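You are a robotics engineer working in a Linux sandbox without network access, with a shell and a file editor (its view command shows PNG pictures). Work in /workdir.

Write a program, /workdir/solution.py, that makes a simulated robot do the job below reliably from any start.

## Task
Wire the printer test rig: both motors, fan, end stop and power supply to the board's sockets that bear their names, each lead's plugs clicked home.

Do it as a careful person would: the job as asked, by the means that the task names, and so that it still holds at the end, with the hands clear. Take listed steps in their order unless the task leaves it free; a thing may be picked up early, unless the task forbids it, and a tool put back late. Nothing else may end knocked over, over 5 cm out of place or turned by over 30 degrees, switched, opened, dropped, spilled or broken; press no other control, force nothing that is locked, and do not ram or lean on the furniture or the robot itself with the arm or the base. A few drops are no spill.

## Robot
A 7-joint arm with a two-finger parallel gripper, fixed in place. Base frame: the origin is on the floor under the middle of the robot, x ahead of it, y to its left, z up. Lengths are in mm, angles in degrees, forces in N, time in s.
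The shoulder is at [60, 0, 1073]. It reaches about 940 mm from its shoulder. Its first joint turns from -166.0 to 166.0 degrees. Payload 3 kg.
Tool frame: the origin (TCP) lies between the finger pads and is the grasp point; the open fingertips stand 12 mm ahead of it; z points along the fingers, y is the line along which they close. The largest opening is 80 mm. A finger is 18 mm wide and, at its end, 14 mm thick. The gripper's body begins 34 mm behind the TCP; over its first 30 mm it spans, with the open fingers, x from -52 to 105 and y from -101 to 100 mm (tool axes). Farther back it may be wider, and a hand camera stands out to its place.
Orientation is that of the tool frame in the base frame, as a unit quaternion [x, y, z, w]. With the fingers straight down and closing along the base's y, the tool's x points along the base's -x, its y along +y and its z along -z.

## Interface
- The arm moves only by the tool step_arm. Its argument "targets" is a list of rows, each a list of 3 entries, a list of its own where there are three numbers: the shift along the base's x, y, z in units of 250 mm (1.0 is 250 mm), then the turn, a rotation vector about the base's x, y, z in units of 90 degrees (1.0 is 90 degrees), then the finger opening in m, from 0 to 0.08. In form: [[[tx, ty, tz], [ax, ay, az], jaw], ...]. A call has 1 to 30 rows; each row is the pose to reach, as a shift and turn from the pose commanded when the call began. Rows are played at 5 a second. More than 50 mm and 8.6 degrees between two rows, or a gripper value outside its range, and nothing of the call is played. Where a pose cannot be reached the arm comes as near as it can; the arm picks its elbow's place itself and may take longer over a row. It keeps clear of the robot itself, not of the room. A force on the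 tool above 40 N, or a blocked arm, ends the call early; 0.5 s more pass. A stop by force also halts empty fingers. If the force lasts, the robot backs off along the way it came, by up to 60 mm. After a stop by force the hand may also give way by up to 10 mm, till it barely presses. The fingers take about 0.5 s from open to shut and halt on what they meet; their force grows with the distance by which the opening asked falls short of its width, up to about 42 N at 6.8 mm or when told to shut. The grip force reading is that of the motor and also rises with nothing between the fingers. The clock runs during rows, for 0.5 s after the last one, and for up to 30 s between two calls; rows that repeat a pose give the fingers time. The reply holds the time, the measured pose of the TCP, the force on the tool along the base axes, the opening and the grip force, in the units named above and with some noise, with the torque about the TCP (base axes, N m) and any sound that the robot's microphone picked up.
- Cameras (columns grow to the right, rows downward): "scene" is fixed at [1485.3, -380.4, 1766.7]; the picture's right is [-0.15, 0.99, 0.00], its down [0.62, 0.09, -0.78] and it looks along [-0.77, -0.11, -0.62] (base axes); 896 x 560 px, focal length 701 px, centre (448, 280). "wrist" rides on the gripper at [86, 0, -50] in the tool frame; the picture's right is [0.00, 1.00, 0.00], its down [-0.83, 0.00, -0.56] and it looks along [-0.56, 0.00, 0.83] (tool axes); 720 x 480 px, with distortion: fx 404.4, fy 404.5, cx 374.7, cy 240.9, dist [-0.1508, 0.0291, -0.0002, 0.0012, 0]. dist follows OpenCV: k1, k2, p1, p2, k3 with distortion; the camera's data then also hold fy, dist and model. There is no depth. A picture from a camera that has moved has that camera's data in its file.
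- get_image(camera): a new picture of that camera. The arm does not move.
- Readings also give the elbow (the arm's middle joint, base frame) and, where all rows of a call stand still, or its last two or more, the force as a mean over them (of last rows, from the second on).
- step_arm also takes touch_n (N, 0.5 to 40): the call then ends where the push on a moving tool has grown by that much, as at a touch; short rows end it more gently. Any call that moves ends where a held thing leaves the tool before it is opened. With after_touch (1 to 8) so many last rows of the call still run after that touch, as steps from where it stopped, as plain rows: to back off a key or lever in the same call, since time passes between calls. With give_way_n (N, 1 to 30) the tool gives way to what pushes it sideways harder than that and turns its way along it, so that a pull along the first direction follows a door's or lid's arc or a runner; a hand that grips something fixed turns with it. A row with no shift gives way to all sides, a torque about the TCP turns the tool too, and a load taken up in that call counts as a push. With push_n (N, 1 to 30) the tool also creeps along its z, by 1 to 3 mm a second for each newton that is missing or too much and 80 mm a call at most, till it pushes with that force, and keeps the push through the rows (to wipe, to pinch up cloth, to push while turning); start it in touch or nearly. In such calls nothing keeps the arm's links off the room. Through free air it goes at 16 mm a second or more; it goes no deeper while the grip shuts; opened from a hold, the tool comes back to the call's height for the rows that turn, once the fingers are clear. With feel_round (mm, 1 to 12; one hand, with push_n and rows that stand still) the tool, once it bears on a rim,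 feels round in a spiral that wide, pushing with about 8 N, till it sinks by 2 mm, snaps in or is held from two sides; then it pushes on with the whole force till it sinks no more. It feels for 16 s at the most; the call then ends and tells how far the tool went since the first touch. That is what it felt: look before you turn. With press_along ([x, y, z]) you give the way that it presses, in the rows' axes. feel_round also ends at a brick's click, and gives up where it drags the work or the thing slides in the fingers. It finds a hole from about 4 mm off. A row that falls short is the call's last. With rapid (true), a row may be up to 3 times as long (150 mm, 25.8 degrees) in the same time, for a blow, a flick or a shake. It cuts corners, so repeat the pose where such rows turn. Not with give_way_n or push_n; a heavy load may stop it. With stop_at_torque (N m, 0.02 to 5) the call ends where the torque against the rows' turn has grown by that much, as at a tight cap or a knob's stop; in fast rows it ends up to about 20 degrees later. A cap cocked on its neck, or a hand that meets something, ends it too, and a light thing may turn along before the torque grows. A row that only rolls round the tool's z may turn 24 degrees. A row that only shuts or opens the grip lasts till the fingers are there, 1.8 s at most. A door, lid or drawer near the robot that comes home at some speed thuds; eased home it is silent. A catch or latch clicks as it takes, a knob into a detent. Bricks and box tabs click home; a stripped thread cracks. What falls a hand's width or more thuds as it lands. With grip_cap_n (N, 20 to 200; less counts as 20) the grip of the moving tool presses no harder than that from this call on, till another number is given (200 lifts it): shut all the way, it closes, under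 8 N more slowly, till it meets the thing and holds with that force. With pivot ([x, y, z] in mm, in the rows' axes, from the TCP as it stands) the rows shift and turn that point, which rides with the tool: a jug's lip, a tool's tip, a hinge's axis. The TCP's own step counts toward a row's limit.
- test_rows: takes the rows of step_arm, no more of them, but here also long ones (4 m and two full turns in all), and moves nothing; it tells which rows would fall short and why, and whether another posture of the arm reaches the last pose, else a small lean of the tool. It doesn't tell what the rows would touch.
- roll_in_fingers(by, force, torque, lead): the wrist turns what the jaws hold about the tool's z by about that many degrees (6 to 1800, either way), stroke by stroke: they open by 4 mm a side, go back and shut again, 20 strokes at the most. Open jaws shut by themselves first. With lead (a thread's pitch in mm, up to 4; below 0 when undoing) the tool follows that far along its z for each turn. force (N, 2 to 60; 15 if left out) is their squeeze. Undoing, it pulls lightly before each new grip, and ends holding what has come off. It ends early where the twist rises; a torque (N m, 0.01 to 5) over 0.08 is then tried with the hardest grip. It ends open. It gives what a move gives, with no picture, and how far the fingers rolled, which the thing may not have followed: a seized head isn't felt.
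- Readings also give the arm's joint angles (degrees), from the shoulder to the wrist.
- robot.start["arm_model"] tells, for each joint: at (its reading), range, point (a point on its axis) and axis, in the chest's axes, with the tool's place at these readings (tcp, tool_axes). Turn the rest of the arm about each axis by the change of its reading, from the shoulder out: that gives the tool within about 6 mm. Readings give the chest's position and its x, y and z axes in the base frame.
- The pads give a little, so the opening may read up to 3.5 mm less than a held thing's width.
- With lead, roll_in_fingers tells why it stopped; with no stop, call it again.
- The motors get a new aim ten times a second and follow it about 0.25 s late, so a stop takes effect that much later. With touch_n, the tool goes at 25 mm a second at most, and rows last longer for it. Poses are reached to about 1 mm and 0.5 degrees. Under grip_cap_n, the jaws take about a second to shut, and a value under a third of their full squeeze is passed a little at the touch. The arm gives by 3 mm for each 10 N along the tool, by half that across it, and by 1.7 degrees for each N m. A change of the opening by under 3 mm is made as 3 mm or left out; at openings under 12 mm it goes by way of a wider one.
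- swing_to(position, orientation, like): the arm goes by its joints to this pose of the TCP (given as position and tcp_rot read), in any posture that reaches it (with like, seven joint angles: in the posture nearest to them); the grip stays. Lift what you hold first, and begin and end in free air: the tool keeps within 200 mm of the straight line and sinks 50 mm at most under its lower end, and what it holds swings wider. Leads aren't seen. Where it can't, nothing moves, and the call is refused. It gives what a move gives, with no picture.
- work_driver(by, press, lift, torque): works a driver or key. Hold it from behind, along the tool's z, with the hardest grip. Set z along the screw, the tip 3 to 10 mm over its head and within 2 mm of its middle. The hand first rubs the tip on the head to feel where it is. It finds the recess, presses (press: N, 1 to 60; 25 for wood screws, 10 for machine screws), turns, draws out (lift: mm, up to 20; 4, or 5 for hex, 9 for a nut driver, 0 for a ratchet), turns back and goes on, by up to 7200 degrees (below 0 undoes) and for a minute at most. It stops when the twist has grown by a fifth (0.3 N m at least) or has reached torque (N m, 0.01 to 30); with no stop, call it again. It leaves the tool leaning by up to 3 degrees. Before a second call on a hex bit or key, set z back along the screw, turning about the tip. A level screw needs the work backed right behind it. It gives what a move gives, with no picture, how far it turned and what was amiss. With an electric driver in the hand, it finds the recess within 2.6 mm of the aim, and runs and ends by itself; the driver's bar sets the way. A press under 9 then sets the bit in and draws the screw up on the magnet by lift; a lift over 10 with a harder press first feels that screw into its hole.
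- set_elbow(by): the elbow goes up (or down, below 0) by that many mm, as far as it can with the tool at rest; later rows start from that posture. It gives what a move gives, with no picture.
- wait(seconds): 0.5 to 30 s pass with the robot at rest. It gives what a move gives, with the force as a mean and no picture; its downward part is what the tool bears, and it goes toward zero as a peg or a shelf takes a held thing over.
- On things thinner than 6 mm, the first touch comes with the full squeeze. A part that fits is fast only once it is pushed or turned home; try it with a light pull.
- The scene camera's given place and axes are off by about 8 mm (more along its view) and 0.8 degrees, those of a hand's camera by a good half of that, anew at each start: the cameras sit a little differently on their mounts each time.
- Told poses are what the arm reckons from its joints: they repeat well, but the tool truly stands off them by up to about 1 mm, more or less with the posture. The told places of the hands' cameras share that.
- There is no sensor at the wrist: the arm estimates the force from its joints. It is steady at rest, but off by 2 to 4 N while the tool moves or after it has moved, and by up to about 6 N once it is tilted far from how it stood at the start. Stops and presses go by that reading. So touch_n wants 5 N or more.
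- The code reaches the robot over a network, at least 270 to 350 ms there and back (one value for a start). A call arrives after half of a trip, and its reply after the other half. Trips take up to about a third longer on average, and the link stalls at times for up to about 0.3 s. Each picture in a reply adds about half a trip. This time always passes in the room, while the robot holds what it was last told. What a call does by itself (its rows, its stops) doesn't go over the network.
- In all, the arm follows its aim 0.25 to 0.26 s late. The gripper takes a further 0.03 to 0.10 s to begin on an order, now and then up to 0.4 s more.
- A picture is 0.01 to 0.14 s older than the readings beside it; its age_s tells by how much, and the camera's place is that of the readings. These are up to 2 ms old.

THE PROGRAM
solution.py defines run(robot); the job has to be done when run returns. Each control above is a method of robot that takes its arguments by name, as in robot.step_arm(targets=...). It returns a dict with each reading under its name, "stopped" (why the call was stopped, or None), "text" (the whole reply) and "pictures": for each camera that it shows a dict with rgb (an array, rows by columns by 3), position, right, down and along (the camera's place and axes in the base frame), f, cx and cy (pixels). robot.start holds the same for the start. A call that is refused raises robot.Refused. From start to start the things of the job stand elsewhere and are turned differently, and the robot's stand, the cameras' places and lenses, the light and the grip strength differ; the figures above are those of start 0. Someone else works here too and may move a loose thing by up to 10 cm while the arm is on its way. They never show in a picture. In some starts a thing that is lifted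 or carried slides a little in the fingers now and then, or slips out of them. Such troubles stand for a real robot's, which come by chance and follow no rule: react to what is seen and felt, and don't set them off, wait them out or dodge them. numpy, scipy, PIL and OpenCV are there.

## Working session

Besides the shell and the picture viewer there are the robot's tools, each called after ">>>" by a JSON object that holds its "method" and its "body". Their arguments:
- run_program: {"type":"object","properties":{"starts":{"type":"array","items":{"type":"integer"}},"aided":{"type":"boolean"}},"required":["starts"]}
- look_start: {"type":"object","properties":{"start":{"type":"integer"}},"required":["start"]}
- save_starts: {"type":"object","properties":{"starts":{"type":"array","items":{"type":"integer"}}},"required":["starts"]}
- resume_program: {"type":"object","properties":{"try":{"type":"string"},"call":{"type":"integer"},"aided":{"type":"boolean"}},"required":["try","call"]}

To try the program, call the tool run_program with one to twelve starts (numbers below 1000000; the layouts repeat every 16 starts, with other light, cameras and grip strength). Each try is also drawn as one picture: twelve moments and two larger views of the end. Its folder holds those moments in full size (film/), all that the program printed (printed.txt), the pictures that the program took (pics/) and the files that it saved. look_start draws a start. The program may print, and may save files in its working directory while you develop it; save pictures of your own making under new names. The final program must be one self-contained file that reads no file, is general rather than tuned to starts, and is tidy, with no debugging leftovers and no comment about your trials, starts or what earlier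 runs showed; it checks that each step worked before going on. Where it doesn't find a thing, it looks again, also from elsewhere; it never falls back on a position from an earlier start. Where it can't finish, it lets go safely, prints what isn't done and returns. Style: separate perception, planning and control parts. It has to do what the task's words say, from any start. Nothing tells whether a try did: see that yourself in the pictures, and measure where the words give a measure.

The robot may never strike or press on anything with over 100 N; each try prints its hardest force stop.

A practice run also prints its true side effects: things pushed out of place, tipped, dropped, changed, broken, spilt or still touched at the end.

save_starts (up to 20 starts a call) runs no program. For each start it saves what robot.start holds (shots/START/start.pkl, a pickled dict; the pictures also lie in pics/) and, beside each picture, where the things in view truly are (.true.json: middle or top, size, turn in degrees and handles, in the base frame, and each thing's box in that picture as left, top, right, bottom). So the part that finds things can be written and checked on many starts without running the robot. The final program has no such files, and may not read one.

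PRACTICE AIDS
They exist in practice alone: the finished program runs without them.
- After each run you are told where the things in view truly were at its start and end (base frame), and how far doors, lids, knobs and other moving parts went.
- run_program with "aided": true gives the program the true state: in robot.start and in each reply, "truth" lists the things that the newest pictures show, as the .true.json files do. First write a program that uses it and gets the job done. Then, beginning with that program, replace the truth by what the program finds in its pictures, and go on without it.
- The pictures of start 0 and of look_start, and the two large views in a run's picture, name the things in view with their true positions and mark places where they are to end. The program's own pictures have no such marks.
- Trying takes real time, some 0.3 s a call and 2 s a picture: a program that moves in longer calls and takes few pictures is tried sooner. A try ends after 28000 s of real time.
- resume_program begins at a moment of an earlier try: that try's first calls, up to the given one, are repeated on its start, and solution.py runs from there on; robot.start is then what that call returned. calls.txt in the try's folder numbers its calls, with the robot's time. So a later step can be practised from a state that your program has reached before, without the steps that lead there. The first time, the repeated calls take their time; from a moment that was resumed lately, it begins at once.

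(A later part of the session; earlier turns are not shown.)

```bash
cd /workdir; wc -l src/*.py; cat src/a_model.py src/d_ctrl.py
```

```text
  180 src/a_model.py
  209 src/b1_percept.py
  220 src/b2_plugs.py
  116 src/b3_held.py
  301 src/c_plan.py
   70 src/d_ctrl.py
  411 src/e_job.py
 1507 total
"""Wire the printer test rig: five leads, each from a socket of the board to the part of that name.

The plugs lie flat and the sockets face up.  So each plug is picked from above, stood up between the
finger pads by drawing its nose along an upright face of the rig, measured in the hand and pushed home.

Lengths are in mm and angles in degrees.  Once the rig is found, everything is in the rig's frame: the
origin on the bench under the board's middle socket, x towards the motors, y along the row, z up.
"""
import itertools
import re
from collections import Counter, namedtuple

import cv2
import numpy as np
from scipy.optimize import least_squares
from scipy.spatial.transform import Rotation

# ======================================================================================================
# Geometry
# ======================================================================================================

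X, Y, Z = np.eye(3)
norm = np.linalg.norm


def turn(axis, degrees):
    return Rotation.from_rotvec(np.asarray(axis, float) * degrees, degrees=True).as_matrix()


def turn_vector(matrix):
    return Rotation.from_matrix(matrix).as_rotvec(degrees=True)


def heading(v):
    return np.degrees(np.arctan2(v[1], v[0]))


def wrap(angle, middle=0.0):
    return (angle - middle + 180) % 360 - 180 + middle


class Pose:
    """A rigid placement: turn R, then shift p."""

    def __init__(self, R=np.eye(3), p=(0, 0, 0)):
        self.R, self.p = np.asarray(R, float), np.asarray(p, float)

    @staticmethod
    def of(six):
        return Pose(turn(six[3:6], 1), six[:3])

    def __call__(self, points):
        return np.asarray(points, float) @ self.R.T + self.p

    def __matmul__(self, other):
        return Pose(self.R @ other.R, self(other.p))

    def __add__(self, shift):
        return Pose(self.R, self.p + shift)

    @property
    def inv(self):
        return Pose(self.R.T, -self.R.T @ self.p)


DOWN = np.diag([-1.0, 1.0, -1.0])


def hand_turn(yaw, lean=0.0, roll=0.0):
    """Fingers down; a positive lean tips the hand over to its camera's side."""
    return turn(Z, yaw) @ turn(Y, -lean) @ turn(X, roll) @ DOWN


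def hand_angles(R):
    yaw, pitch, roll = Rotation.from_matrix(R @ DOWN).as_euler('ZYX', degrees=True)
    return np.array([yaw, -pitch, roll])


def box(x0, x1, y0, y1, z0, z1):
    return np.array([[x0, y0, z0], [x1, y1, z1]], float)


def corners(block):
    return np.array(list(itertools.product(*block.T)))


def skin(block, step):
    """Points all over the surface of a box."""
    axes = [np.linspace(lo, hi, int(np.ceil((hi - lo) / step)) + 1) for lo, hi in block.T]
    grid = np.stack(np.meshgrid(*axes), -1).reshape(-1, 3)
    return grid[((grid == block[0]) | (grid == block[1])).any(1)]


def box_distance(points, block):
    """Signed distance of points from a box."""
    d = np.maximum(block[0] - points, points - block[1])
    return norm(np.maximum(d, 0), axis=-1) + np.minimum(d.max(-1), 0)


# ======================================================================================================
# What the things are like
# ======================================================================================================

Socket = namedtuple('Socket', 'top height mouth colour')
Lead = namedtuple('Lead', 'name colour nose board device')

SOCKETS = {
    'board X MOTOR': Socket((0, -66, 25.2), 10.6, (6, 14), 'white'),
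    'board END STOP': Socket((0, -33, 25.2), 10.6, (7, 10), 'white'),
    'board FAN': Socket((0, 0, 25.2), 10.6, (6, 7), 'red'),
    'board Y MOTOR': Socket((0, 33, 25.2), 10.6, (6, 14), 'white'),
    'board POWER': Socket((0, 66, 25.2), 10.6, (8, 12), 'yellow'),
    'END STOP': Socket((-0.8, -128, 24), 13, (7, 10), 'white'),
    'FAN': Socket((63.2, -104, 24), 15, (6, 7), 'red'),
    'Y MOTOR': Socket((83, -38, 60), 9, (6, 14), 'white'),
    'X MOTOR': Socket((83, 42, 60), 9, (6, 14), 'white'),
    'POWER SUPPLY': Socket((19.2, 133, 50), 9, (8, 12), 'yellow'),
}
LEADS = [
    Lead('fan lead', 'red', (6, 5), 'board FAN', 'FAN'),
    Lead('Y motor lead', 'green', (13, 5), 'board Y MOTOR', 'Y MOTOR'),
    Lead('power lead', 'yellow', (11, 7), 'board POWER', 'POWER SUPPLY'),
    Lead('X motor lead', 'blue', (13, 5), 'board X MOTOR', 'X MOTOR'),
    Lead('end stop lead', 'white', (9, 6), 'board END STOP', 'END STOP'),
]
CORD_LENGTH = 240

PARTS = {
    'plate': box(-37.5, 132.5, -170, 170, 0, 9),
    'board': box(-35, 40, -85, 85, 0, 14.6),
    'heat sinks': box(22, 36, -76, 76, 0, 22),
    'switch board': box(-10, 10, -161, -110, 0, 11),
    'switch': box(-7, 12, -161, -146, 0, 19),
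    'fan': box(79, 120, -146, -105, 0, 19),
    'right motor': box(72, 117, -59, -17, 0, 51),
    'left motor': box(72, 117, 21, 63, 0, 51),
    'supply': box(-5, 123, 102, 164, 0, 41),
}
PARTS.update({name: box(s.top[0] - 8, s.top[0] + 8, s.top[1] - 9.5, s.top[1] + 9.5, 0, s.top[2])
              for name, s in SOCKETS.items()})
LABELS = [box(-27, -14, -157, -101, 0, 9.2), box(-27, -14, 102, 164, 0, 9.2), box(55, 69, -150, -117, 0, 9.2),
          box(54, 68, -67, -9, 0, 9.2), box(54, 68, 13, 71, 0, 9.2), box(-32, -10, -80, 82, 0, 14.8)]
BENCH = box(-2000, 2000, -2000, 2000, -100, 0)
BEHIND_RIG = [box(175, 500, -200, 420, 0, 40), box(175, 500, -25, 75, 0, 100)]

# A plug's frame: the origin in the body's front face, x across its width, z along the nose.
PLUG_BODY = box(-8, 8, -5.5, 5.5, -20, 0)
PLUG_RELIEF = box(-3, 3, -3, 3, -26, -20)
PLUG_MIDDLE = np.array([0, 0, -10.0])
NOSE_LENGTH = 7


def nose_box(lead):
    w, t = lead.nose
    return box(-w / 2, w / 2, -t / 2, t / 2, 0, NOSE_LENGTH)


def seated(socket, flip=1):
    """The pose of a plug that is home in that socket."""
    return Pose(np.array([[0, flip, 0], [flip, 0, 0], [0, 0, -1]]), SOCKETS[socket].top)


# The arm: the lengths between its joints, the angle that the forearm's offset makes, the last joint's middle.
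UPPER_ARM, FOREARM, WRIST_OFFSET, HAND_LENGTH = 326.6, 392.8, 88, 207
FOREARM_OFFSET, TWIST_MIDDLE = 12.1, -45

# The hand, in the tool frame.
PAD = box(-9, 9, 0, 14, -11, 12)
HAND_BLOCKS = [box(-19, 19, -101, 101, -100, -35), box(-52, -19, -18, 18, -88, -50),
               box(-45, 48, -45, 45, -200, -110)]
CAMERA_OUTLINE = np.array([[103, -56], [115, -76], [94, -90], [30, -103], [77, -71], [103, -56]], float)
CAMERA_AT, CAMERA_ALONG = np.array([86, 0, -50.0]), np.array([-0.56, 0, 0.83])


def finger_blocks(opening):
    blocks = []
    for block in (PAD, box(-9, 9, 0, 20, -18, -11), box(-10, 10, 0, 26, -35, -18)):
        near = block + [0, opening / 2, 0]
        blocks += [near, np.sort(near * [1, -1, 1], axis=0)]
    return blocks


# ======================================================================================================
# Control
# ======================================================================================================

class Arm:
    """Moves the hand through poses that are given in the working frame."""

    def __init__(self, robot):
        self.robot = robot
        self.reply = robot.start
        self.frame = Pose()
        self.jaw = min(80.0, self.reply['width'])
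        self.aim = self.pose
        self.sounds = Counter()
        self.hitch = None                       # why the last move ended early

    @property
    def pose(self):
        told = Pose(Rotation.from_quat(self.reply['tcp_rot']).as_matrix(), self.reply['position'])
        return self.frame.inv @ told

    @property
    def width(self):
        return self.reply['width']

    @property
    def grips(self):
        return self.width > 8 and self.width - self.jaw > 0.5 and self.reply['grip_force'] > 5

    @property
    def force(self):
        return self.frame.R.T @ np.asarray(self.reply.get('mean force', self.reply['ft_force']), float)

    def work_in(self, frame):
        self.aim = frame.inv @ self.frame @ self.aim
        self.frame = frame

    def row(self, pose):
        shift = self.frame.R @ (pose.p - self.aim.p) / 250
        swing = self.frame.R @ turn_vector(pose.R @ self.aim.R.T) / 90
        return [shift.tolist(), swing.tolist(), self.jaw / 1000]

    def note(self, reply):
        """Takes in the reply to a move; tells whether the move came to its end."""
        self.reply = reply
        self.sounds.update(re.findall('snap|pop', str(reply.get('heard', ''))))
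        self.hitch = reply['stopped'] or ('a pose is out of reach' if 'out of reach' in reply['text'] else None)
        if self.hitch:
            self.aim = self.pose
        return not self.hitch

    def follow(self, poses, jaw=None, rest=0, **options):
        """Plays the poses as rows; tells whether they were all reached without a stop."""
        if jaw is not None:
            self.jaw = float(jaw)
        poses = list(poses) or [self.aim]
        poses += poses[-1:] * rest
        while poses:
            n = 1
            while n < min(30, len(poses)) and norm(turn_vector(poses[n].R @ self.aim.R.T)) < 165:
                n += 1
            if not self.note(self.robot.step_arm(targets=[self.row(pose) for pose in poses[:n]], **options)):
                return False
            self.aim, poses = poses[n - 1], poses[n:]
        return True

    def picture(self, camera='wrist'):
        return self.robot.get_image(camera=camera)['pictures'][camera]
```

```bash
cd /workdir; cat src/e_job.py
```

```text
class Setback(Exception):
    """A step didn't work; the job may go on with another try."""


class OutOfReach(Setback):
    """A plug can't be had where it lies."""


# Level places within a cord's length of each socket of the board, where the lead's other plug can wait.
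PARKING = {
    'board FAN': [(64, 130, 41), (76, 140, 41), (52, 140, 41)],
    'board Y MOTOR': [(66, 132, 41), (78, 142, 41), (54, 142, 41)],
    'board POWER': [(25, 245, 0), (60, 240, 0), (0, 250, 0)],
    'board X MOTOR': [(25, -245, 0), (60, -240, 0), (0, -250, 0)],
    'board END STOP': [(20, -220, 0), (50, -215, 0), (-10, -225, 0)],
}
SEARCH = [(40, 300, 0), (40, -330, 0), (40, 0, 20), (40, -480, 0), (40, 450, 0), (140, 260, 0), (140, -300, 0)]
ABOVE_CORDS = 200                               # the fingertips pass over the wired leads from this height on
HANGING = 205                                   # how far a lead hangs down from the hand
TRIES = 12
GRIP = 32                                       # N: holds a plug against its socket's catch, yet lets it swivel
# Where the nose feels for a socket's mouth, off the aim: the camera is least sure along its line of sight.
PROBES = [(0, 0), (2, 0), (-2, 0), (4, 0), (-4, 0), (1, 1.6), (1, -1.6), (-1.5, 1.6), (-1.5, -1.6), (6, 0), (-6, 0)]
# The push (N) and the plug's tilt, try by try: the catch only takes a plug that is straight to a few degrees.
PUSHES = [(16, 0), (16, 4), (16, -4), (17, 8), (17, -8), (20, 0), (20, 5), (20, -5), (20, 12), (20, -12)]


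class Job:
    def __init__(self, robot):
        self.arm = Arm(robot)
        self.shoulder = np.add(robot.start['chest position'], robot.start['arm_model']['point'][1])
        self.plan = Planner(self.shoulder)
        self.tool_from_camera = camera_pose(robot.start['pictures']['wrist']).inv @ self.arm.pose
        self.mount, self.gains = Pose(), np.ones(3)
        self.lead = LEADS[0]                    # the lead that is being wired
        self.held = None                        # the pose of its plug in the tool frame
        self.places = {}                        # where a lead's loose plug was last seen or put
        self.search = list(SEARCH)              # where else to look, the last place that had a lead first
        self.parkings = Counter()
        self.parked = False                     # whether the lead's other plug has been set down to wait
        self.missed = []                        # the grasps that have failed
        self.pops = 0                           # the plugs that were heard coming out and are accounted for

    @property
    def tether(self):
        return self.plan.tether(self.lead)

    def points(self, opening=0.0):
        """The hand and the plug in it."""
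        hand = hand_points(max(self.arm.width, opening))
        return hand if self.held is None else np.concatenate([hand, self.held(plug_points(self.lead))])

    # ---- moving

    def go(self, *waypoints, mm=45.0, **options):
        poses, last = [], self.arm.aim
        for pose in waypoints:
            if norm(pose.p - last.p) + norm(pose.R - last.R) > 0.01:
                poses += self.plan.between(last, pose, mm)
            last = pose
        return self.arm.follow(poses, **options)

    def move(self, *waypoints, **options):
        if not self.go(*waypoints, **options):
            raise Setback(self.arm.hitch)

    def travel(self, goal, least=0.0, via=(), **options):
        """Goes there over whatever stands between, or by the waypoints given; no lower than least on the way."""
        start, plan = self.arm.aim, self.plan
        points = self.points(options.get('jaw', 0))
        if not via and norm(goal.p - start.p) + norm(turn_vector(goal.R @ start.R.T)) < 50:
            self.move(*plan.way(start, goal, points, least), **options)
        else:
            way = [*via, goal] if via else plan.way(plan.level(start), plan.level(goal), points, least)
            self.move(*map(plan.level, [start, *way]), goal, **options)

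    def carry(self, goal):
        """Takes the held plug there; a cord that is fast is led so that it doesn't wind round the fingers."""
        start, tether, via = self.arm.aim, self.tether, []
        if tether is not None and (norm((goal.p - start.p)[:2]) > 50 or abs(winding(goal, tether) - winding(start, tether)) > 180):
            yaw = hand_angles(goal.R)[0]
            over = Pose(hand_turn(yaw), tether + turn(Z, yaw) @ [-50, 0, 145])
            via = [start + Z * max(0, 105 - start.p[2]), over, goal + Z * max(0, 125 - goal.p[2])]
        self.travel(goal, via=via, mm=30)

    def carry_hanging(self, goal, spot):
        """Lifts the whole lead by the held plug, sets its other plug down at the spot and goes on to the goal."""
        start = self.arm.aim
        back = (goal.p - spot) * [1, 1, 0]
        low = Pose(goal.R, spot + back / norm(back) * 20 + Z * HANGING)
        crossing = self.plan.plugged and start.p[1] * low.p[1] < 0
        up, over = (Pose(pose.R, [*pose.p[:2], HANGING + (ABOVE_CORDS - 20 if crossing else 100)]) for pose in (start, low))
        self.travel(self.plan.level(over), via=[up], mm=35, rest=5)
        way = goal.p - low.p
        arc = [low + way * [np.sin(a), np.sin(a), 1 - np.cos(a)] for a in np.linspace(0, np.pi / 2, 14, endpoint=False)]
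        self.travel(goal, via=arc, mm=25)

    # ---- looking

    def view(self):
        arm = self.arm
        view = View(arm.picture(), arm.frame, self.mount, self.gains)
        view.add_hand(arm.frame.inv @ view.told @ self.tool_from_camera, arm.width)
        return view

    def look(self, target, distance=260, yaw=0):
        """Three views of a place, side by side."""
        middle = self.plan.view(target, distance, yaw)
        side = middle.R[:, 1] * 75 * (np.sign(middle.R[:, 1] @ (self.arm.aim.p - middle.p)) or 1)
        poses = [self.plan.eased(pose) for pose in (middle + side, middle, middle + -side)]
        self.travel(poses[0], ABOVE_CORDS, jaw=80)
        views = [self.view()]
        for pose in poses[1:]:
            self.move(pose)
            views.append(self.view())
        return views

    def work_in(self, frame):
        self.arm.work_in(frame)
        self.plan.shoulder = frame.inv(self.shoulder)

    def find_rig(self):
        arm = self.arm
        lookouts = [Pose(hand_turn(yaw), turn(Z, yaw) @ [reach, 0, BENCH_HEIGHT + 370])
                    for reach in (520, 420) for yaw in (0, -35, 35, -70, 70)]
        for lookout in [None] + lookouts:
            if lookout:
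                self.move(lookout)
            guess = spot_rig(View(arm.picture() if lookout else arm.robot.start['pictures']['wrist']))
            if guess is None:
                continue
            self.work_in(rig_pose(*guess))
            pictures = []
            for yaw, lean, y in ((-55, 0, -20), (0, -22, 0), (55, 0, 20), (0, 15, 50), (0, 15, -50)):
                self.travel(self.plan.view((35, y, 30), 270, yaw, lean), jaw=80, rest=1)
                pictures.append(arm.picture())
            survey = survey_rig(pictures, guess)
            if survey:
                frame, self.mount, self.gains = survey
                self.work_in(frame)
                return
            self.work_in(Pose())
        raise Setback('the rig was not found')

    def find_loose(self):
        """The views that show loose plugs of the lead, and those plugs."""
        tether = self.tether
        known = [self.places[self.lead]] if self.lead in self.places else []
        for place in known + (self.search if tether is None else [tether * [1, 1, 0] + X * 30]):
            if tether is not None and norm((place - tether)[:2]) > CORD_LENGTH:
                continue
            views = self.look(place)
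            plugs = find_plugs(views, self.lead, self.plan.plugged)
            if plugs:
                self.search.sort(key=lambda other: other is not place)
                self.places[self.lead] = plugs[0].pose(PLUG_MIDDLE)
                return views, [sighting.pose for sighting in plugs]
        raise OutOfReach('no loose plug was found')

    def measure(self, doubt):
        """Looks how the plug sits between the pads."""
        arm = self.arm
        if not arm.grips:
            raise Setback('the plug is not in the hand')
        view = self.view()
        seen = find_held(view, self.lead, self.held, arm.width, doubt)
        if seen.score < 0.58:
            guesses = [slipped(self.held, 0, 0, 0, angle - stand_angle(self.held)) for angle in (-90, -30, 30, 90)]
            others = [find_held(view, self.lead, guess, arm.width, 4.0) for guess in guesses]
            seen = max([seen] + [other for other in others if other.score > seen.score + 0.1], key=lambda s: s.score)
        self.held = seen.pose
        return view

    # ---- one plug

    def pick(self, socket):
        """Picks a loose plug of the lead for that socket."""
        plan, lead = self.plan, self.lead
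        views, plugs = self.find_loose()
        side = np.sign(PARKING[lead.board][0][1])
        options = [(plan.grasp(plug, leads_near(views, plug), socket, self.missed), plug) for plug in plugs]
        options = [(grasp.cost + side * plug.p[1] / 12, grasp, plug) for grasp, plug in options
                   if grasp and (self.tether is None or grasp.cost < HOPELESS)]
        if not options:
            raise OutOfReach('no plug can be gripped where it lies')
        _, grasp, plug = min(options, key=lambda option: option[0])
        self.travel(grasp.pose + grasp.approach * -APPROACH, self.arm.aim.p[2], jaw=50)
        seen = refine_plug(views + [self.view()], lead, plug)
        if seen.score < 0.5:
            raise Setback('the plug has moved')
        grasp = plan.grasp_with(seen.pose, grasp.pose.R, grasp.width, grasp.opening) or grasp
        self.move(grasp.pose + grasp.approach * -20, mm=15, jaw=grasp.opening)
        self.missed.append(grasp.pose)
        self.take(grasp.pose, grasp.width, grasp.held)
        self.move(self.arm.aim + Z * 30, mm=15)
        self.measure(2.0)
        self.missed.clear()

    def take(self, pose, width, held):
        """Feels its way to the pose and shuts the fingers on a plug of that width."""
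        arm = self.arm
        if not self.go(pose, mm=5, touch_n=8) and norm(arm.pose.p - pose.p) > 4.5:
            raise Setback('something is in the way of the fingers')
        arm.follow([], jaw=0, rest=1, grip_cap_n=GRIP)
        if not arm.grips or abs(arm.width - width + 0.5) > 1.5:
            raise Setback('the fingers did not close squarely on the plug')
        self.held = arm.pose.inv @ pose @ held

    def stand_up(self, socket):
        """Turns the plug between the pads till it points nearly along the fingers."""
        arm, tether = self.arm, self.tether
        near = arm.aim.p if tether is None else SOCKETS[socket].top
        plans = self.plan.stand_up_plans(self.lead, self.held, self.plan.plug_angle(socket), near, tether)
        if not plans:
            raise Setback('the plug can not be stood up as it is held')
        _, wall, poses, stood = plans[0]
        above = poses[0] + Z * 20
        if tether is None and norm((above.p - arm.aim.p)[:2]) > 220:
            self.carry_hanging(above, np.array([30, np.sign(wall.point[1]) * 250, 0]))
        self.carry(above)
        if not self.go(poses[0], mm=5, touch_n=8) and norm(arm.pose.p - poses[0].p) > 2:
            raise Setback('something is in the way of the plug')
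        self.move(*poses[1:-1])
        self.move(poses[-1], poses[-1] + Z * 20, mm=10)
        self.held = stood
        self.measure(1.5)

    def home(self, socket):
        """The hand's pose with the held plug home in the socket."""
        homes = self.plan.insertions(self.held, socket, self.tether)
        if not homes or pad_patch(self.held)[1] < 50:
            raise Setback('the plug can not go in as it is held')
        return homes[0]

    def insert(self, socket):
        """Takes the held plug to the socket and pushes it in; tells whether it clicked home."""
        arm = self.arm
        above = self.home(socket) + Z * 20
        if self.tether is None and not self.parked:
            spots = PARKING[socket]
            self.places[self.lead] = np.array(spots[self.parkings[socket] % len(spots)], float)
            self.parkings[socket] += 1
            self.carry_hanging(above, self.places[self.lead])
            self.parked = True
        self.carry(above)
        mouth = find_mouth(self.measure(1.0), socket, Pose(), 3)
        home = self.home(socket)
        sideways = home.R[:, 1]
        if mouth is not None:
            home = home + sideways * (sideways @ (mouth - SOCKETS[socket].top))
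        home = self.feel_mouth(home)
        if home and self.push(home):
            self.plan.plugged.add(socket)
            self.release()
            return True
        self.move(Pose(arm.aim.R, arm.pose.p) + Z * 20, mm=5)
        self.measure(2.5)
        return False

    def feel_mouth(self, home):
        """Sets the nose down lightly here and there; gives the home pose over the place where it sinks in."""
        arm = self.arm
        shifts = np.array(PROBES) @ [np.cross(home.R[:, 1], Z), home.R[:, 1]]
        heights = []
        for shift in shifts:
            self.set_down(home + shift)
            heights.append(arm.pose.p[2])
            if heights[-1] < home.p[2] + 3.6:
                return None
            sunk = np.array(heights) < min(max(heights) - 0.6, min(heights) + 0.6)
            if len(heights) > 2 and sunk.any():
                return home + shifts[:len(sunk)][sunk].mean(0)
        return None

    def set_down(self, home):
        """Brings the nose down on the socket, too lightly for the plug to slip."""
        clear = home + Z * 9.5
        self.move(Pose(home.R, [*self.arm.aim.p[:2], clear.p[2]]), clear, home + Z * 3, mm=3.3, rest=2)

    def push(self, home):
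        """Pushes the held plug against the catch and rocks it about its tip; tells whether it clicked home."""
        arm = self.arm
        snaps = arm.sounds['snap']
        self.set_down(home)
        tip = (arm.aim @ self.held)(Z * NOSE_LENGTH)
        sink = 0.0
        for force, tilt in PUSHES[:1] + PUSHES:
            sink += np.clip((force - arm.force[2]) / 3.8, -1, 3)
            R = turn(home.R[:, 1], tilt)
            self.go(Pose(R, tip - R @ tip) @ (home + Z * 3) + Z * -sink, mm=1.5, rest=2)
            if arm.sounds['snap'] > snaps:
                return True
            if arm.hitch or (arm.pose @ self.held)(Z * NOSE_LENGTH)[2] < tip[2] - 3.5:
                break
        return False

    def release(self, spare=4.5):
        """Lets go of the plug and draws the hand out along its fingers and up."""
        arm = self.arm
        arm.follow([Pose(arm.aim.R, arm.pose.p)])
        arm.follow([], jaw=arm.width + spare, rest=1)
        self.held = None
        self.go(arm.aim + arm.aim.R[:, 2] * -25, mm=12)
        self.go(arm.aim + Z * 90, mm=30)

    def grip_seated(self, socket):
        """Takes hold of the plug in that socket."""
        self.plan.plugged.discard(socket)
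        held = upright(self.plan.plug_angle(socket))
        homes = self.plan.insertions(held, socket)
        self.plan.plugged.add(socket)
        if not homes:
            raise Setback('the plug can not be reached in its socket')
        self.travel(homes[0] + homes[0].R[:, 2] * -30, ABOVE_CORDS, jaw=22)
        self.take(homes[0], 16, held)

    def unplug(self, socket):
        self.grip_seated(socket)
        pops = self.arm.sounds['pop']
        self.plan.plugged.discard(socket)
        self.move(self.arm.aim + Z * 25, mm=5)
        self.pops += min(1, self.arm.sounds['pop'] - pops)
        self.measure(1.5)

    def put_down(self):
        """Lays the held plug down on a free, level place."""
        arm, plan = self.arm, self.plan
        if self.tether is None:
            side = np.sign(arm.aim.p[1] if abs(arm.aim.p[1]) > 180 else PARKING[self.lead.board][0][1])
            spot = np.array([30, side * 235, 0])
        else:
            spot = np.array(PARKING[self.lead.board][0], float)
        pose = plan.lay_down(self.points(24), self.held, spot)
        if self.tether is None and abs(arm.aim.p[1]) < 180:
            self.carry_hanging(pose + Z * 30, spot + Y * side * 90)
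        self.carry(pose + Z * 30)
        self.go(pose, mm=5, touch_n=8)
        self.places[self.lead] = spot
        self.release(22)

    def let_go(self):
        """Frees the hand after a setback."""
        arm = self.arm
        if arm.grips and self.held is not None:
            try:
                self.move(arm.aim + Z * 15, mm=8)
                self.put_down()
                return
            except Setback as setback:
                print(f'{self.lead.name}: while putting it down, {setback}')
        self.release(8 if arm.width > 8 else 20)

    # ---- the whole job

    def open_ends(self, lead):
        return [name for name in (lead.board, lead.device) if name not in self.plan.plugged]

    def connect(self):
        """Brings one more plug of the lead home; the board's end goes first."""
        lead = self.lead
        try:
            self.pick(self.open_ends(lead)[0])
        except OutOfReach as setback:
            if self.tether is None:
                raise
            print(f'{lead.name}: {setback}, so it is laid anew')
            self.unplug(lead.board if lead.board in self.plan.plugged else lead.device)
        socket = self.open_ends(lead)[0]
        self.parked = False
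        for _ in range(3):
            for _ in range(2):
                if stand_angle(self.held) > self.plan.plug_angle(socket) + READY:
                    self.stand_up(socket)
            if self.insert(socket):
                return
        raise Setback('the plug did not click home')

    def wire(self, lead):
        self.lead = lead
        for _ in range(TRIES):
            if not self.open_ends(lead):
                return
            try:
                self.connect()
            except Setback as setback:
                print(f'{lead.name}: {setback}')
                self.let_go()
            if self.arm.sounds['pop'] > self.pops:
                self.check()

    def check(self):
        """Looks which plugs are in their sockets."""
        views = self.look((35, 0, 30), 290)
        for lead in LEADS:
            for socket in (lead.board, lead.device):
                if socket in self.plan.plugged and not is_seated(views, lead, socket):
                    print(f'{lead.name}: it has come out of {socket}')
                    self.plan.plugged.discard(socket)
        self.pops = self.arm.sounds['pop']


def run(robot):
    job = Job(robot)
    job.find_rig()
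    for _ in range(3):
        for lead in LEADS:
            job.wire(lead)
        job.check()
        if len(job.plan.plugged) == len(SOCKETS):
            break
```

```bash
cd /workdir; cat src/c_plan.py
```

```text
# ======================================================================================================
# Planning
# ======================================================================================================

Grasp = namedtuple('Grasp', 'pose approach opening width held cost')
Wall = namedtuple('Wall', 'point facing height')
Posture = namedtuple('Posture', 'azimuth stretch bend twist')

STAND_ANGLES = (25, 21, 17, 13, 9, 5)           # between the fingers and a plug that has been stood up
READY = 11                                      # how far off that angle a plug still goes in with ease
STEEPEST = 100                                  # the greatest angle from which it can be stood up
OVERSHOOT = 4                                   # makes up for the arm's give while it stands a plug up
LEAST_BEND = 16                                 # with a straighter wrist the arm's last joints wind up
MOST_CANT = (23, 33)                            # beyond it the pads jam on a plug's edges: across its width, its thickness
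BODY_MARGIN = 3
APPROACH = 45                                   # the length of the straight way in to a grasp
HOPELESS = 20                                   # the cost of a grasp that only serves to move a plug
GRASP_ANGLES = np.array(list(itertools.product(range(0, 360, 10), (-30, -20, -10, 0, 8, 16, 24, 32), range(-24, 25, 8))))
GRASP_TURNS = np.array([hand_turn(*angles) for angles in GRASP_ANGLES])


def hand_body_points():
    grow = np.array([[-BODY_MARGIN], [BODY_MARGIN]])
    rim = np.concatenate([np.linspace(a, b, 8) for a, b in zip(CAMERA_OUTLINE, CAMERA_OUTLINE[1:])])
    camera = [np.c_[rim[:, 0] + 1, np.full(len(rim), y), rim[:, 1] + BODY_MARGIN] for y in (-15, -5, 5, 15)]
    return np.concatenate([skin(b + grow, step) for b, step in zip(HAND_BLOCKS, (9, 10, 25))] + camera)


HAND_BODY = hand_body_points()


def hand_points(opening):
    return np.concatenate([skin(b, 4.6) for b in finger_blocks(opening)] + [HAND_BODY])


def plug_points(lead):
    return np.concatenate([skin(PLUG_BODY, 5), skin(nose_box(lead), 4)])


def stand_angle(held):
    """By how much the nose of a plug with that pose in the tool frame points off the fingers, camera-wards."""
    return np.degrees(np.arctan2(held.R[0, 2], held.R[2, 2]))


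def upright(angle, across=0):
    """The best pose in the tool frame for a plug that is held across its width (0) or its thickness (1)."""
    R = turn(Y, angle) @ turn(Z, 0 if across else 90)
    return Pose(R, [-1, 0, 8] - R @ PLUG_MIDDLE)


def winding(pose, tether):
    """How far a cord has to go round the fingers from the held plug to the place where it is fast."""
    return 0.0 if tether is None else wrap(heading(tether - pose.p) - hand_angles(pose.R)[0])


def pad_patch(plug):
    """Middle and area of the patch where the pads cover a plug with that pose in the tool frame."""
    x, z = np.meshgrid(np.arange(-8.5, 9), np.arange(-10.5, 12))
    patch = np.c_[x.ravel(), np.zeros(x.size), z.ravel()]
    patch = patch[box_distance(plug.inv(patch + [0, plug(PLUG_MIDDLE)[1], 0]), PLUG_BODY) <= 0]
    return (patch.mean(0) if len(patch) else np.zeros(3)), len(patch)


def swivel(held, degrees):
    """A held plug after a small turn by a push on its nose: it turns about a point behind the pads' patch."""
    R = turn(Y, degrees)
    centre = pad_patch(held)[0] - held.R[:, 2] * 2
    return Pose(R, centre - R @ centre) @ held


class Planner:
    """Knows what stands where and what the arm reaches; works out poses and ways for the hand."""

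    def __init__(self, shoulder):
        self.shoulder = shoulder
        self.plugged = set()

    # ---- room and reach

    def clearance(self, points):
        """The least distance from the points to the bench, the rig and the plugs that are in."""
        blocks = [BENCH, *PARTS.values(), *BEHIND_RIG]
        for name in self.plugged:
            blocks += [box(-5.5, 5.5, -8, 8, 0, 20) + SOCKETS[name].top, box(-3, 3, -3, 3, 20, 29) + SOCKETS[name].top]
        points = points[points[:, 2] < 130]
        if not len(points):
            return 30.0
        low, high = points.min(0) - 30, points.max(0) + 30
        near = [b for b in blocks if (b[0] < high).all() and (b[1] > low).all()]
        return min([30.0] + [box_distance(points[points[:, 2] < b[1, 2] + 30], b).min(initial=30) for b in near])

    def yaw_middle(self, p):
        """The hand's yaw at which its last joint is in the middle of its range."""
        return heading(p - self.shoulder) - TWIST_MIDDLE

    def posture(self, pose):
        """With the elbow up: the wrist's bearing and distance from the shoulder, its bend and the last joint."""
        along = pose.R[:, 2]
        flange = pose.p - HAND_LENGTH * along - self.shoulder
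        forearm, first = flange, None
        for _ in range(4):
            outward = forearm - along * (forearm @ along)
            wrist = flange - WRIST_OFFSET * outward / norm(outward)
            stretch, azimuth = norm(wrist), heading(wrist)
            d = np.clip(stretch, 100, UPPER_ARM + FOREARM - 1)
            at_wrist = np.arccos((d * d + FOREARM ** 2 - UPPER_ARM ** 2) / (2 * d * FOREARM))
            slope = np.arcsin(wrist[2] / stretch) - at_wrist - np.radians(FOREARM_OFFSET)
            forearm = np.r_[wrist[:2] / norm(wrist[:2]) * np.cos(slope), np.sin(slope)]
            bend = np.degrees(np.arccos(forearm @ along))
            first = first or Posture(azimuth, stretch, 0.0, wrap(azimuth - hand_angles(pose.R)[0], TWIST_MIDDLE))
            if bend < 12 or forearm @ outward < 0:
                return first._replace(bend=bend * np.sign(forearm @ outward))
        twist = np.degrees(np.arctan2(outward @ pose.R[:, 1], -outward @ pose.R[:, 0]))
        return Posture(azimuth, stretch, bend, wrap(twist, TWIST_MIDDLE))

    def strain(self, pose):
        """Under 0 where the arm takes the pose with ease, over 1 where it can't."""
        _, stretch, bend, twist = self.posture(pose)
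        return max((stretch - 692) / 20, (250 - stretch) / 25, (LEAST_BEND - bend) / 30, (abs(twist - TWIST_MIDDLE) - 145) / 14)

    def eased(self, pose):
        """The pose, leaning as much more as the reach asks, or as much less as keeps the wrist bent."""
        across = turn(Z, heading(pose.p - self.shoulder)) @ Y
        leaning = [Pose(turn(across, -more) @ pose.R, pose.p) for more in sorted(range(-48, 41, 4), key=abs)]
        return next((pose for pose in leaning if self.strain(pose) <= 0), None) or min(leaning, key=self.strain)

    def level(self, pose):
        """The pose with the fingers as nearly straight down as the arm takes with ease."""
        return self.eased(Pose(hand_turn(hand_angles(pose.R)[0]), pose.p))

    def plug_angle(self, socket):
        """The stand angle with which a plug is best brought to that socket."""
        homes = {angle: seated(socket) @ upright(angle).inv for angle in STAND_ANGLES}
        return min(homes, key=lambda angle: max(0.0, self.strain(Pose(hand_turn(0, angle), homes[angle].p))))

    def between(self, a, b, mm=45.0, degrees=8.0):
        """Poses from a (not included) to b, which keep the last joint within its range."""
        ends = [hand_angles(pose.R) for pose in (a, b)]
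        for angles, pose in zip(ends, (a, b)):
            angles[0] = wrap(angles[0], self.yaw_middle(pose.p - HAND_LENGTH * pose.R[:, 2]))
        change = ends[1] - ends[0]
        swing = np.hypot(abs(change[0]) + abs(change[2]), change[1])
        n = max(1, int(np.ceil(max(norm(b.p - a.p) / mm, swing / degrees))))
        return [Pose(hand_turn(*(ends[0] + change * k / n)), a.p + (b.p - a.p) * k / n) for k in range(1, n + 1)]

    def way(self, start, goal, points, least=0.0, margin=8.0):
        """Waypoints up, across and down, no higher than it takes to keep the points clear."""
        for z in np.arange(max(least, min(start.p[2], goal.p[2])), 300, 10):
            a, b = (pose + Z * max(0, z - pose.p[2]) for pose in (start, goal))
            if all(self.clearance(pose(points)) >= margin for pose in self.between(a, b, 15, 10)):
                return [a, b, goal]
        return [start, goal]

    def view(self, target, distance, yaw=0.0, lean=0.0):
        """The hand's pose that has the target in the middle of its picture; it leans as its reach asks."""
        turns = [hand_turn(yaw, lean + more) for more in sorted(range(-30, 41, 5), key=abs)]
        poses = [Pose(R, np.asarray(target, float) - R @ (CAMERA_AT + distance * CAMERA_ALONG)) for R in turns]
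        return min(poses, key=lambda pose: max(0.0, self.strain(pose)))

    def tether(self, lead):
        """Where the lead's cord is fast, if one of its plugs is in."""
        for name in (lead.board, lead.device):
            if name in self.plugged:
                return seated(name)([0, 0, PLUG_RELIEF[0, 2]])
        return None

    # ---- picking

    def grasp(self, plug, others, socket, missed):
        """The best way to pick that plug for that socket, or None; it shuns other leads' points and missed grasps."""
        best_angle = self.plug_angle(socket)
        narrow = 4.0 if self.insertions(upright(best_angle, 1), socket) else HOPELESS
        choices = []
        for (_, lean, roll), R in zip(GRASP_ANGLES, turn(Z, heading(-plug.R[:, 2])) @ GRASP_TURNS):
            held = Pose(R.T @ plug.R)
            across = int(np.argmax(abs(held.R[1, :2])))
            skew = np.degrees(np.arccos(min(1.0, abs(held.R[1, across]))))
            angle = stand_angle(held)
            canted = np.degrees(np.arctan2(abs(held.R[1, 1 - across]), abs(held.R[1, across])))
            if skew > 38 or canted > MOST_CANT[across] or abs(angle) > 125:
                continue
            work = 1.5 + max(0, angle - 90) / 5 if best_angle < angle < STEEPEST else HOPELESS
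            if abs(angle - best_angle) < READY:
                work = 0.0
            work += sum(4 for pose in missed if norm(pose.p - plug.p) < 25 and norm(pose.R - R) < 0.4)
            choices.append((work + (skew / 12) ** 2 + abs(lean) / 30 + abs(roll) / 10 + narrow * across, R, across, skew))
        best = None
        for cost, R, across, skew in sorted(choices, key=lambda choice: choice[0]):
            if best and cost >= best.cost:
                break
            width = 2 * PLUG_BODY[1, across]
            for spare, more in ((12, 0.0), (6, 1.0)):
                grasp = self.grasp_with(plug, R, width, width + spare + skew / 3, others)
                if grasp and (not best or cost + more + grasp.cost < best.cost):
                    best = grasp._replace(cost=cost + more + grasp.cost)
        return best

    def grasp_with(self, plug, R, width, opening, others=np.zeros((0, 3))):
        """The deepest grasp with the hand so turned; its cost is that of its flaws."""
        angle = stand_angle(Pose(R.T @ plug.R))
        sideways = R @ turn(Y, angle - 90 * np.sign(angle)) @ Z
        pose = Pose(R, plug([0, 0, -13]) - R[:, 2] * 6.3)
        if self.strain(pose) > 1:
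            return None
        hand = hand_points(opening)
        for _ in range(5):
            missing = 1.0 - self.clearance(pose(hand))
            if missing < 0.05:
                break
            pose = pose + R[:, 2] * -max(0.4, missing)
        held = self.squared(pose.inv @ plug)
        area = pad_patch(held)[1]
        if missing >= 0.05 or area < 80:
            return None
        for approach in (sideways, R[:, 2]):
            if min(self.clearance((pose + approach * -back)(hand)) for back in (8, 18, 30, APPROACH)) >= 0.9:
                between = box(-10, 10, -opening / 2 - 15, opening / 2 + 15, -25, 16)
                in_the_way = (box_distance(pose.inv(others), between) < 0).sum()
                cost = max(0, 140 - area) / 12 + 2 * max(0, self.strain(pose)) + min(8, np.sqrt(in_the_way))
                return Grasp(pose, approach, opening, width, held, cost)
        return None

    def lay_down(self, points, held, spot):
        """The hand's pose that has the held plug just over a spot, as near to lying as the arm's reach allows."""
        flat = float(np.clip(stand_angle(held) - 90, -30, 30))
        poses = [Pose(hand_turn(0, lean), spot) for lean in np.arange(flat, 41, 5)]
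        pose = min(poses, key=lambda pose: max(0.0, self.strain(pose))) + Z * 60
        for _ in range(8):
            pose = pose + Z * (1.5 - self.clearance(pose(points)))
        return pose

    @staticmethod
    def squared(held):
        """A plug's pose in the tool frame once the pads have closed on it."""
        across = int(np.argmax(abs(held.R[1, :2])))
        axis = held.R[:, across] * np.sign(held.R[1, across])
        R = Rotation.align_vectors([Y], [axis])[0].as_matrix() @ held.R
        return Pose(R, held(PLUG_MIDDLE) * [1, 0, 1] - R @ PLUG_MIDDLE)

    # ---- standing a plug up between the pads

    def walls(self):
        """Upright faces of the rig that look to the left, over which the hand leans with a well bent wrist."""
        for name, socket in SOCKETS.items():
            if name not in self.plugged:
                yield Wall(socket.top + Y * 9.5, 90, socket.height)
        yield Wall(np.r_[56, PARTS['supply'][1, 1:]], 90, 30)

    def stand_up(self, lead, held, goal, wall, lean, deepest):
        """Poses that hook the nose behind the wall and turn the plug about it; the first is clear of it."""
        out = turn(Z, wall.facing) @ X
        tips = corners(nose_box(lead))[1::2]
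        tip = tips[np.argmax(held(tips) @ turn(Y, stand_angle(held)) @ X)]
        start, end = stand_angle(held), goal - OVERSHOOT
        poses = []
        for angle in np.linspace(start, end, int(np.ceil((start - end) / 6)) + 1):
            R = hand_turn(wall.facing, min(lean, angle + 8))
            held = swivel(held, angle - stand_angle(held))
            depth = min(deepest, np.interp(angle - end, (10, 45), (4.5, 7)), wall.height + 0.5 - np.ptp(held(tips) @ R[2]))
            pose = Pose(R, wall.point - Z * depth - R @ (held(tip) * [1, 0, 1]))
            if not poses:
                poses += [pose + out * 3, pose]
            poses.append(pose + out * -2.5)
        return poses + [poses[-1] + out * 5], swivel(held, OVERSHOOT)

    def stand_up_plans(self, lead, held, goal, near, tether=None):
        """Ways to stand the plug up to that angle, the best first."""
        hand = hand_points(16)
        plans = []
        for wall in self.walls():
            if tether is not None and norm(wall.point - tether) > CORD_LENGTH - 55:
                continue
            for lean, depth in itertools.product((36, 31, 42), (7.0, 5.5)):
                if stand_angle(held) - lean > 62:
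                    continue
                poses, stood = self.stand_up(lead, held, goal, wall, lean, depth)
                strain = max(self.strain(p) for p in poses[::3])
                if strain > 1 or min(self.clearance(p(hand)) for p in poses[::2] + [poses[0] + Z * 15]) < 0.8:
                    continue
                cost = norm((wall.point - near)[:2]) / 50 + abs(36 - lean) / 3 + 7 - depth
                cost += 3 * max(0, strain) + max(0, abs(winding(poses[-1], tether)) - 150) / 10
                plans.append((cost, wall, poses, stood))
                break
        return sorted(plans, key=lambda plan: plan[0])

    # ---- plugging in

    def insertions(self, held, socket, tether=None):
        """The hand's poses with the held plug home in the socket, the best first."""
        centred = held + Y * -held(PLUG_MIDDLE)[1]
        hand = hand_points(abs(held.R[1]) @ [16, 11, 0] + 3)
        found = []
        for flip in (1, -1):
            pose = seated(socket, flip) @ centred.inv
            room = min(self.clearance((pose + Z * up)(hand)) for up in (0, 15))
            if room > -0.7 and self.strain(pose) <= 1:
                cost = max(0, self.strain(pose)) + abs(hand_angles(pose.R)[0]) / 30 + abs(winding(pose, tether)) / 90
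                found.append((cost, seated(socket, flip) @ held.inv))
        return [pose for _, pose in sorted(found, key=lambda f: f[0])]
```

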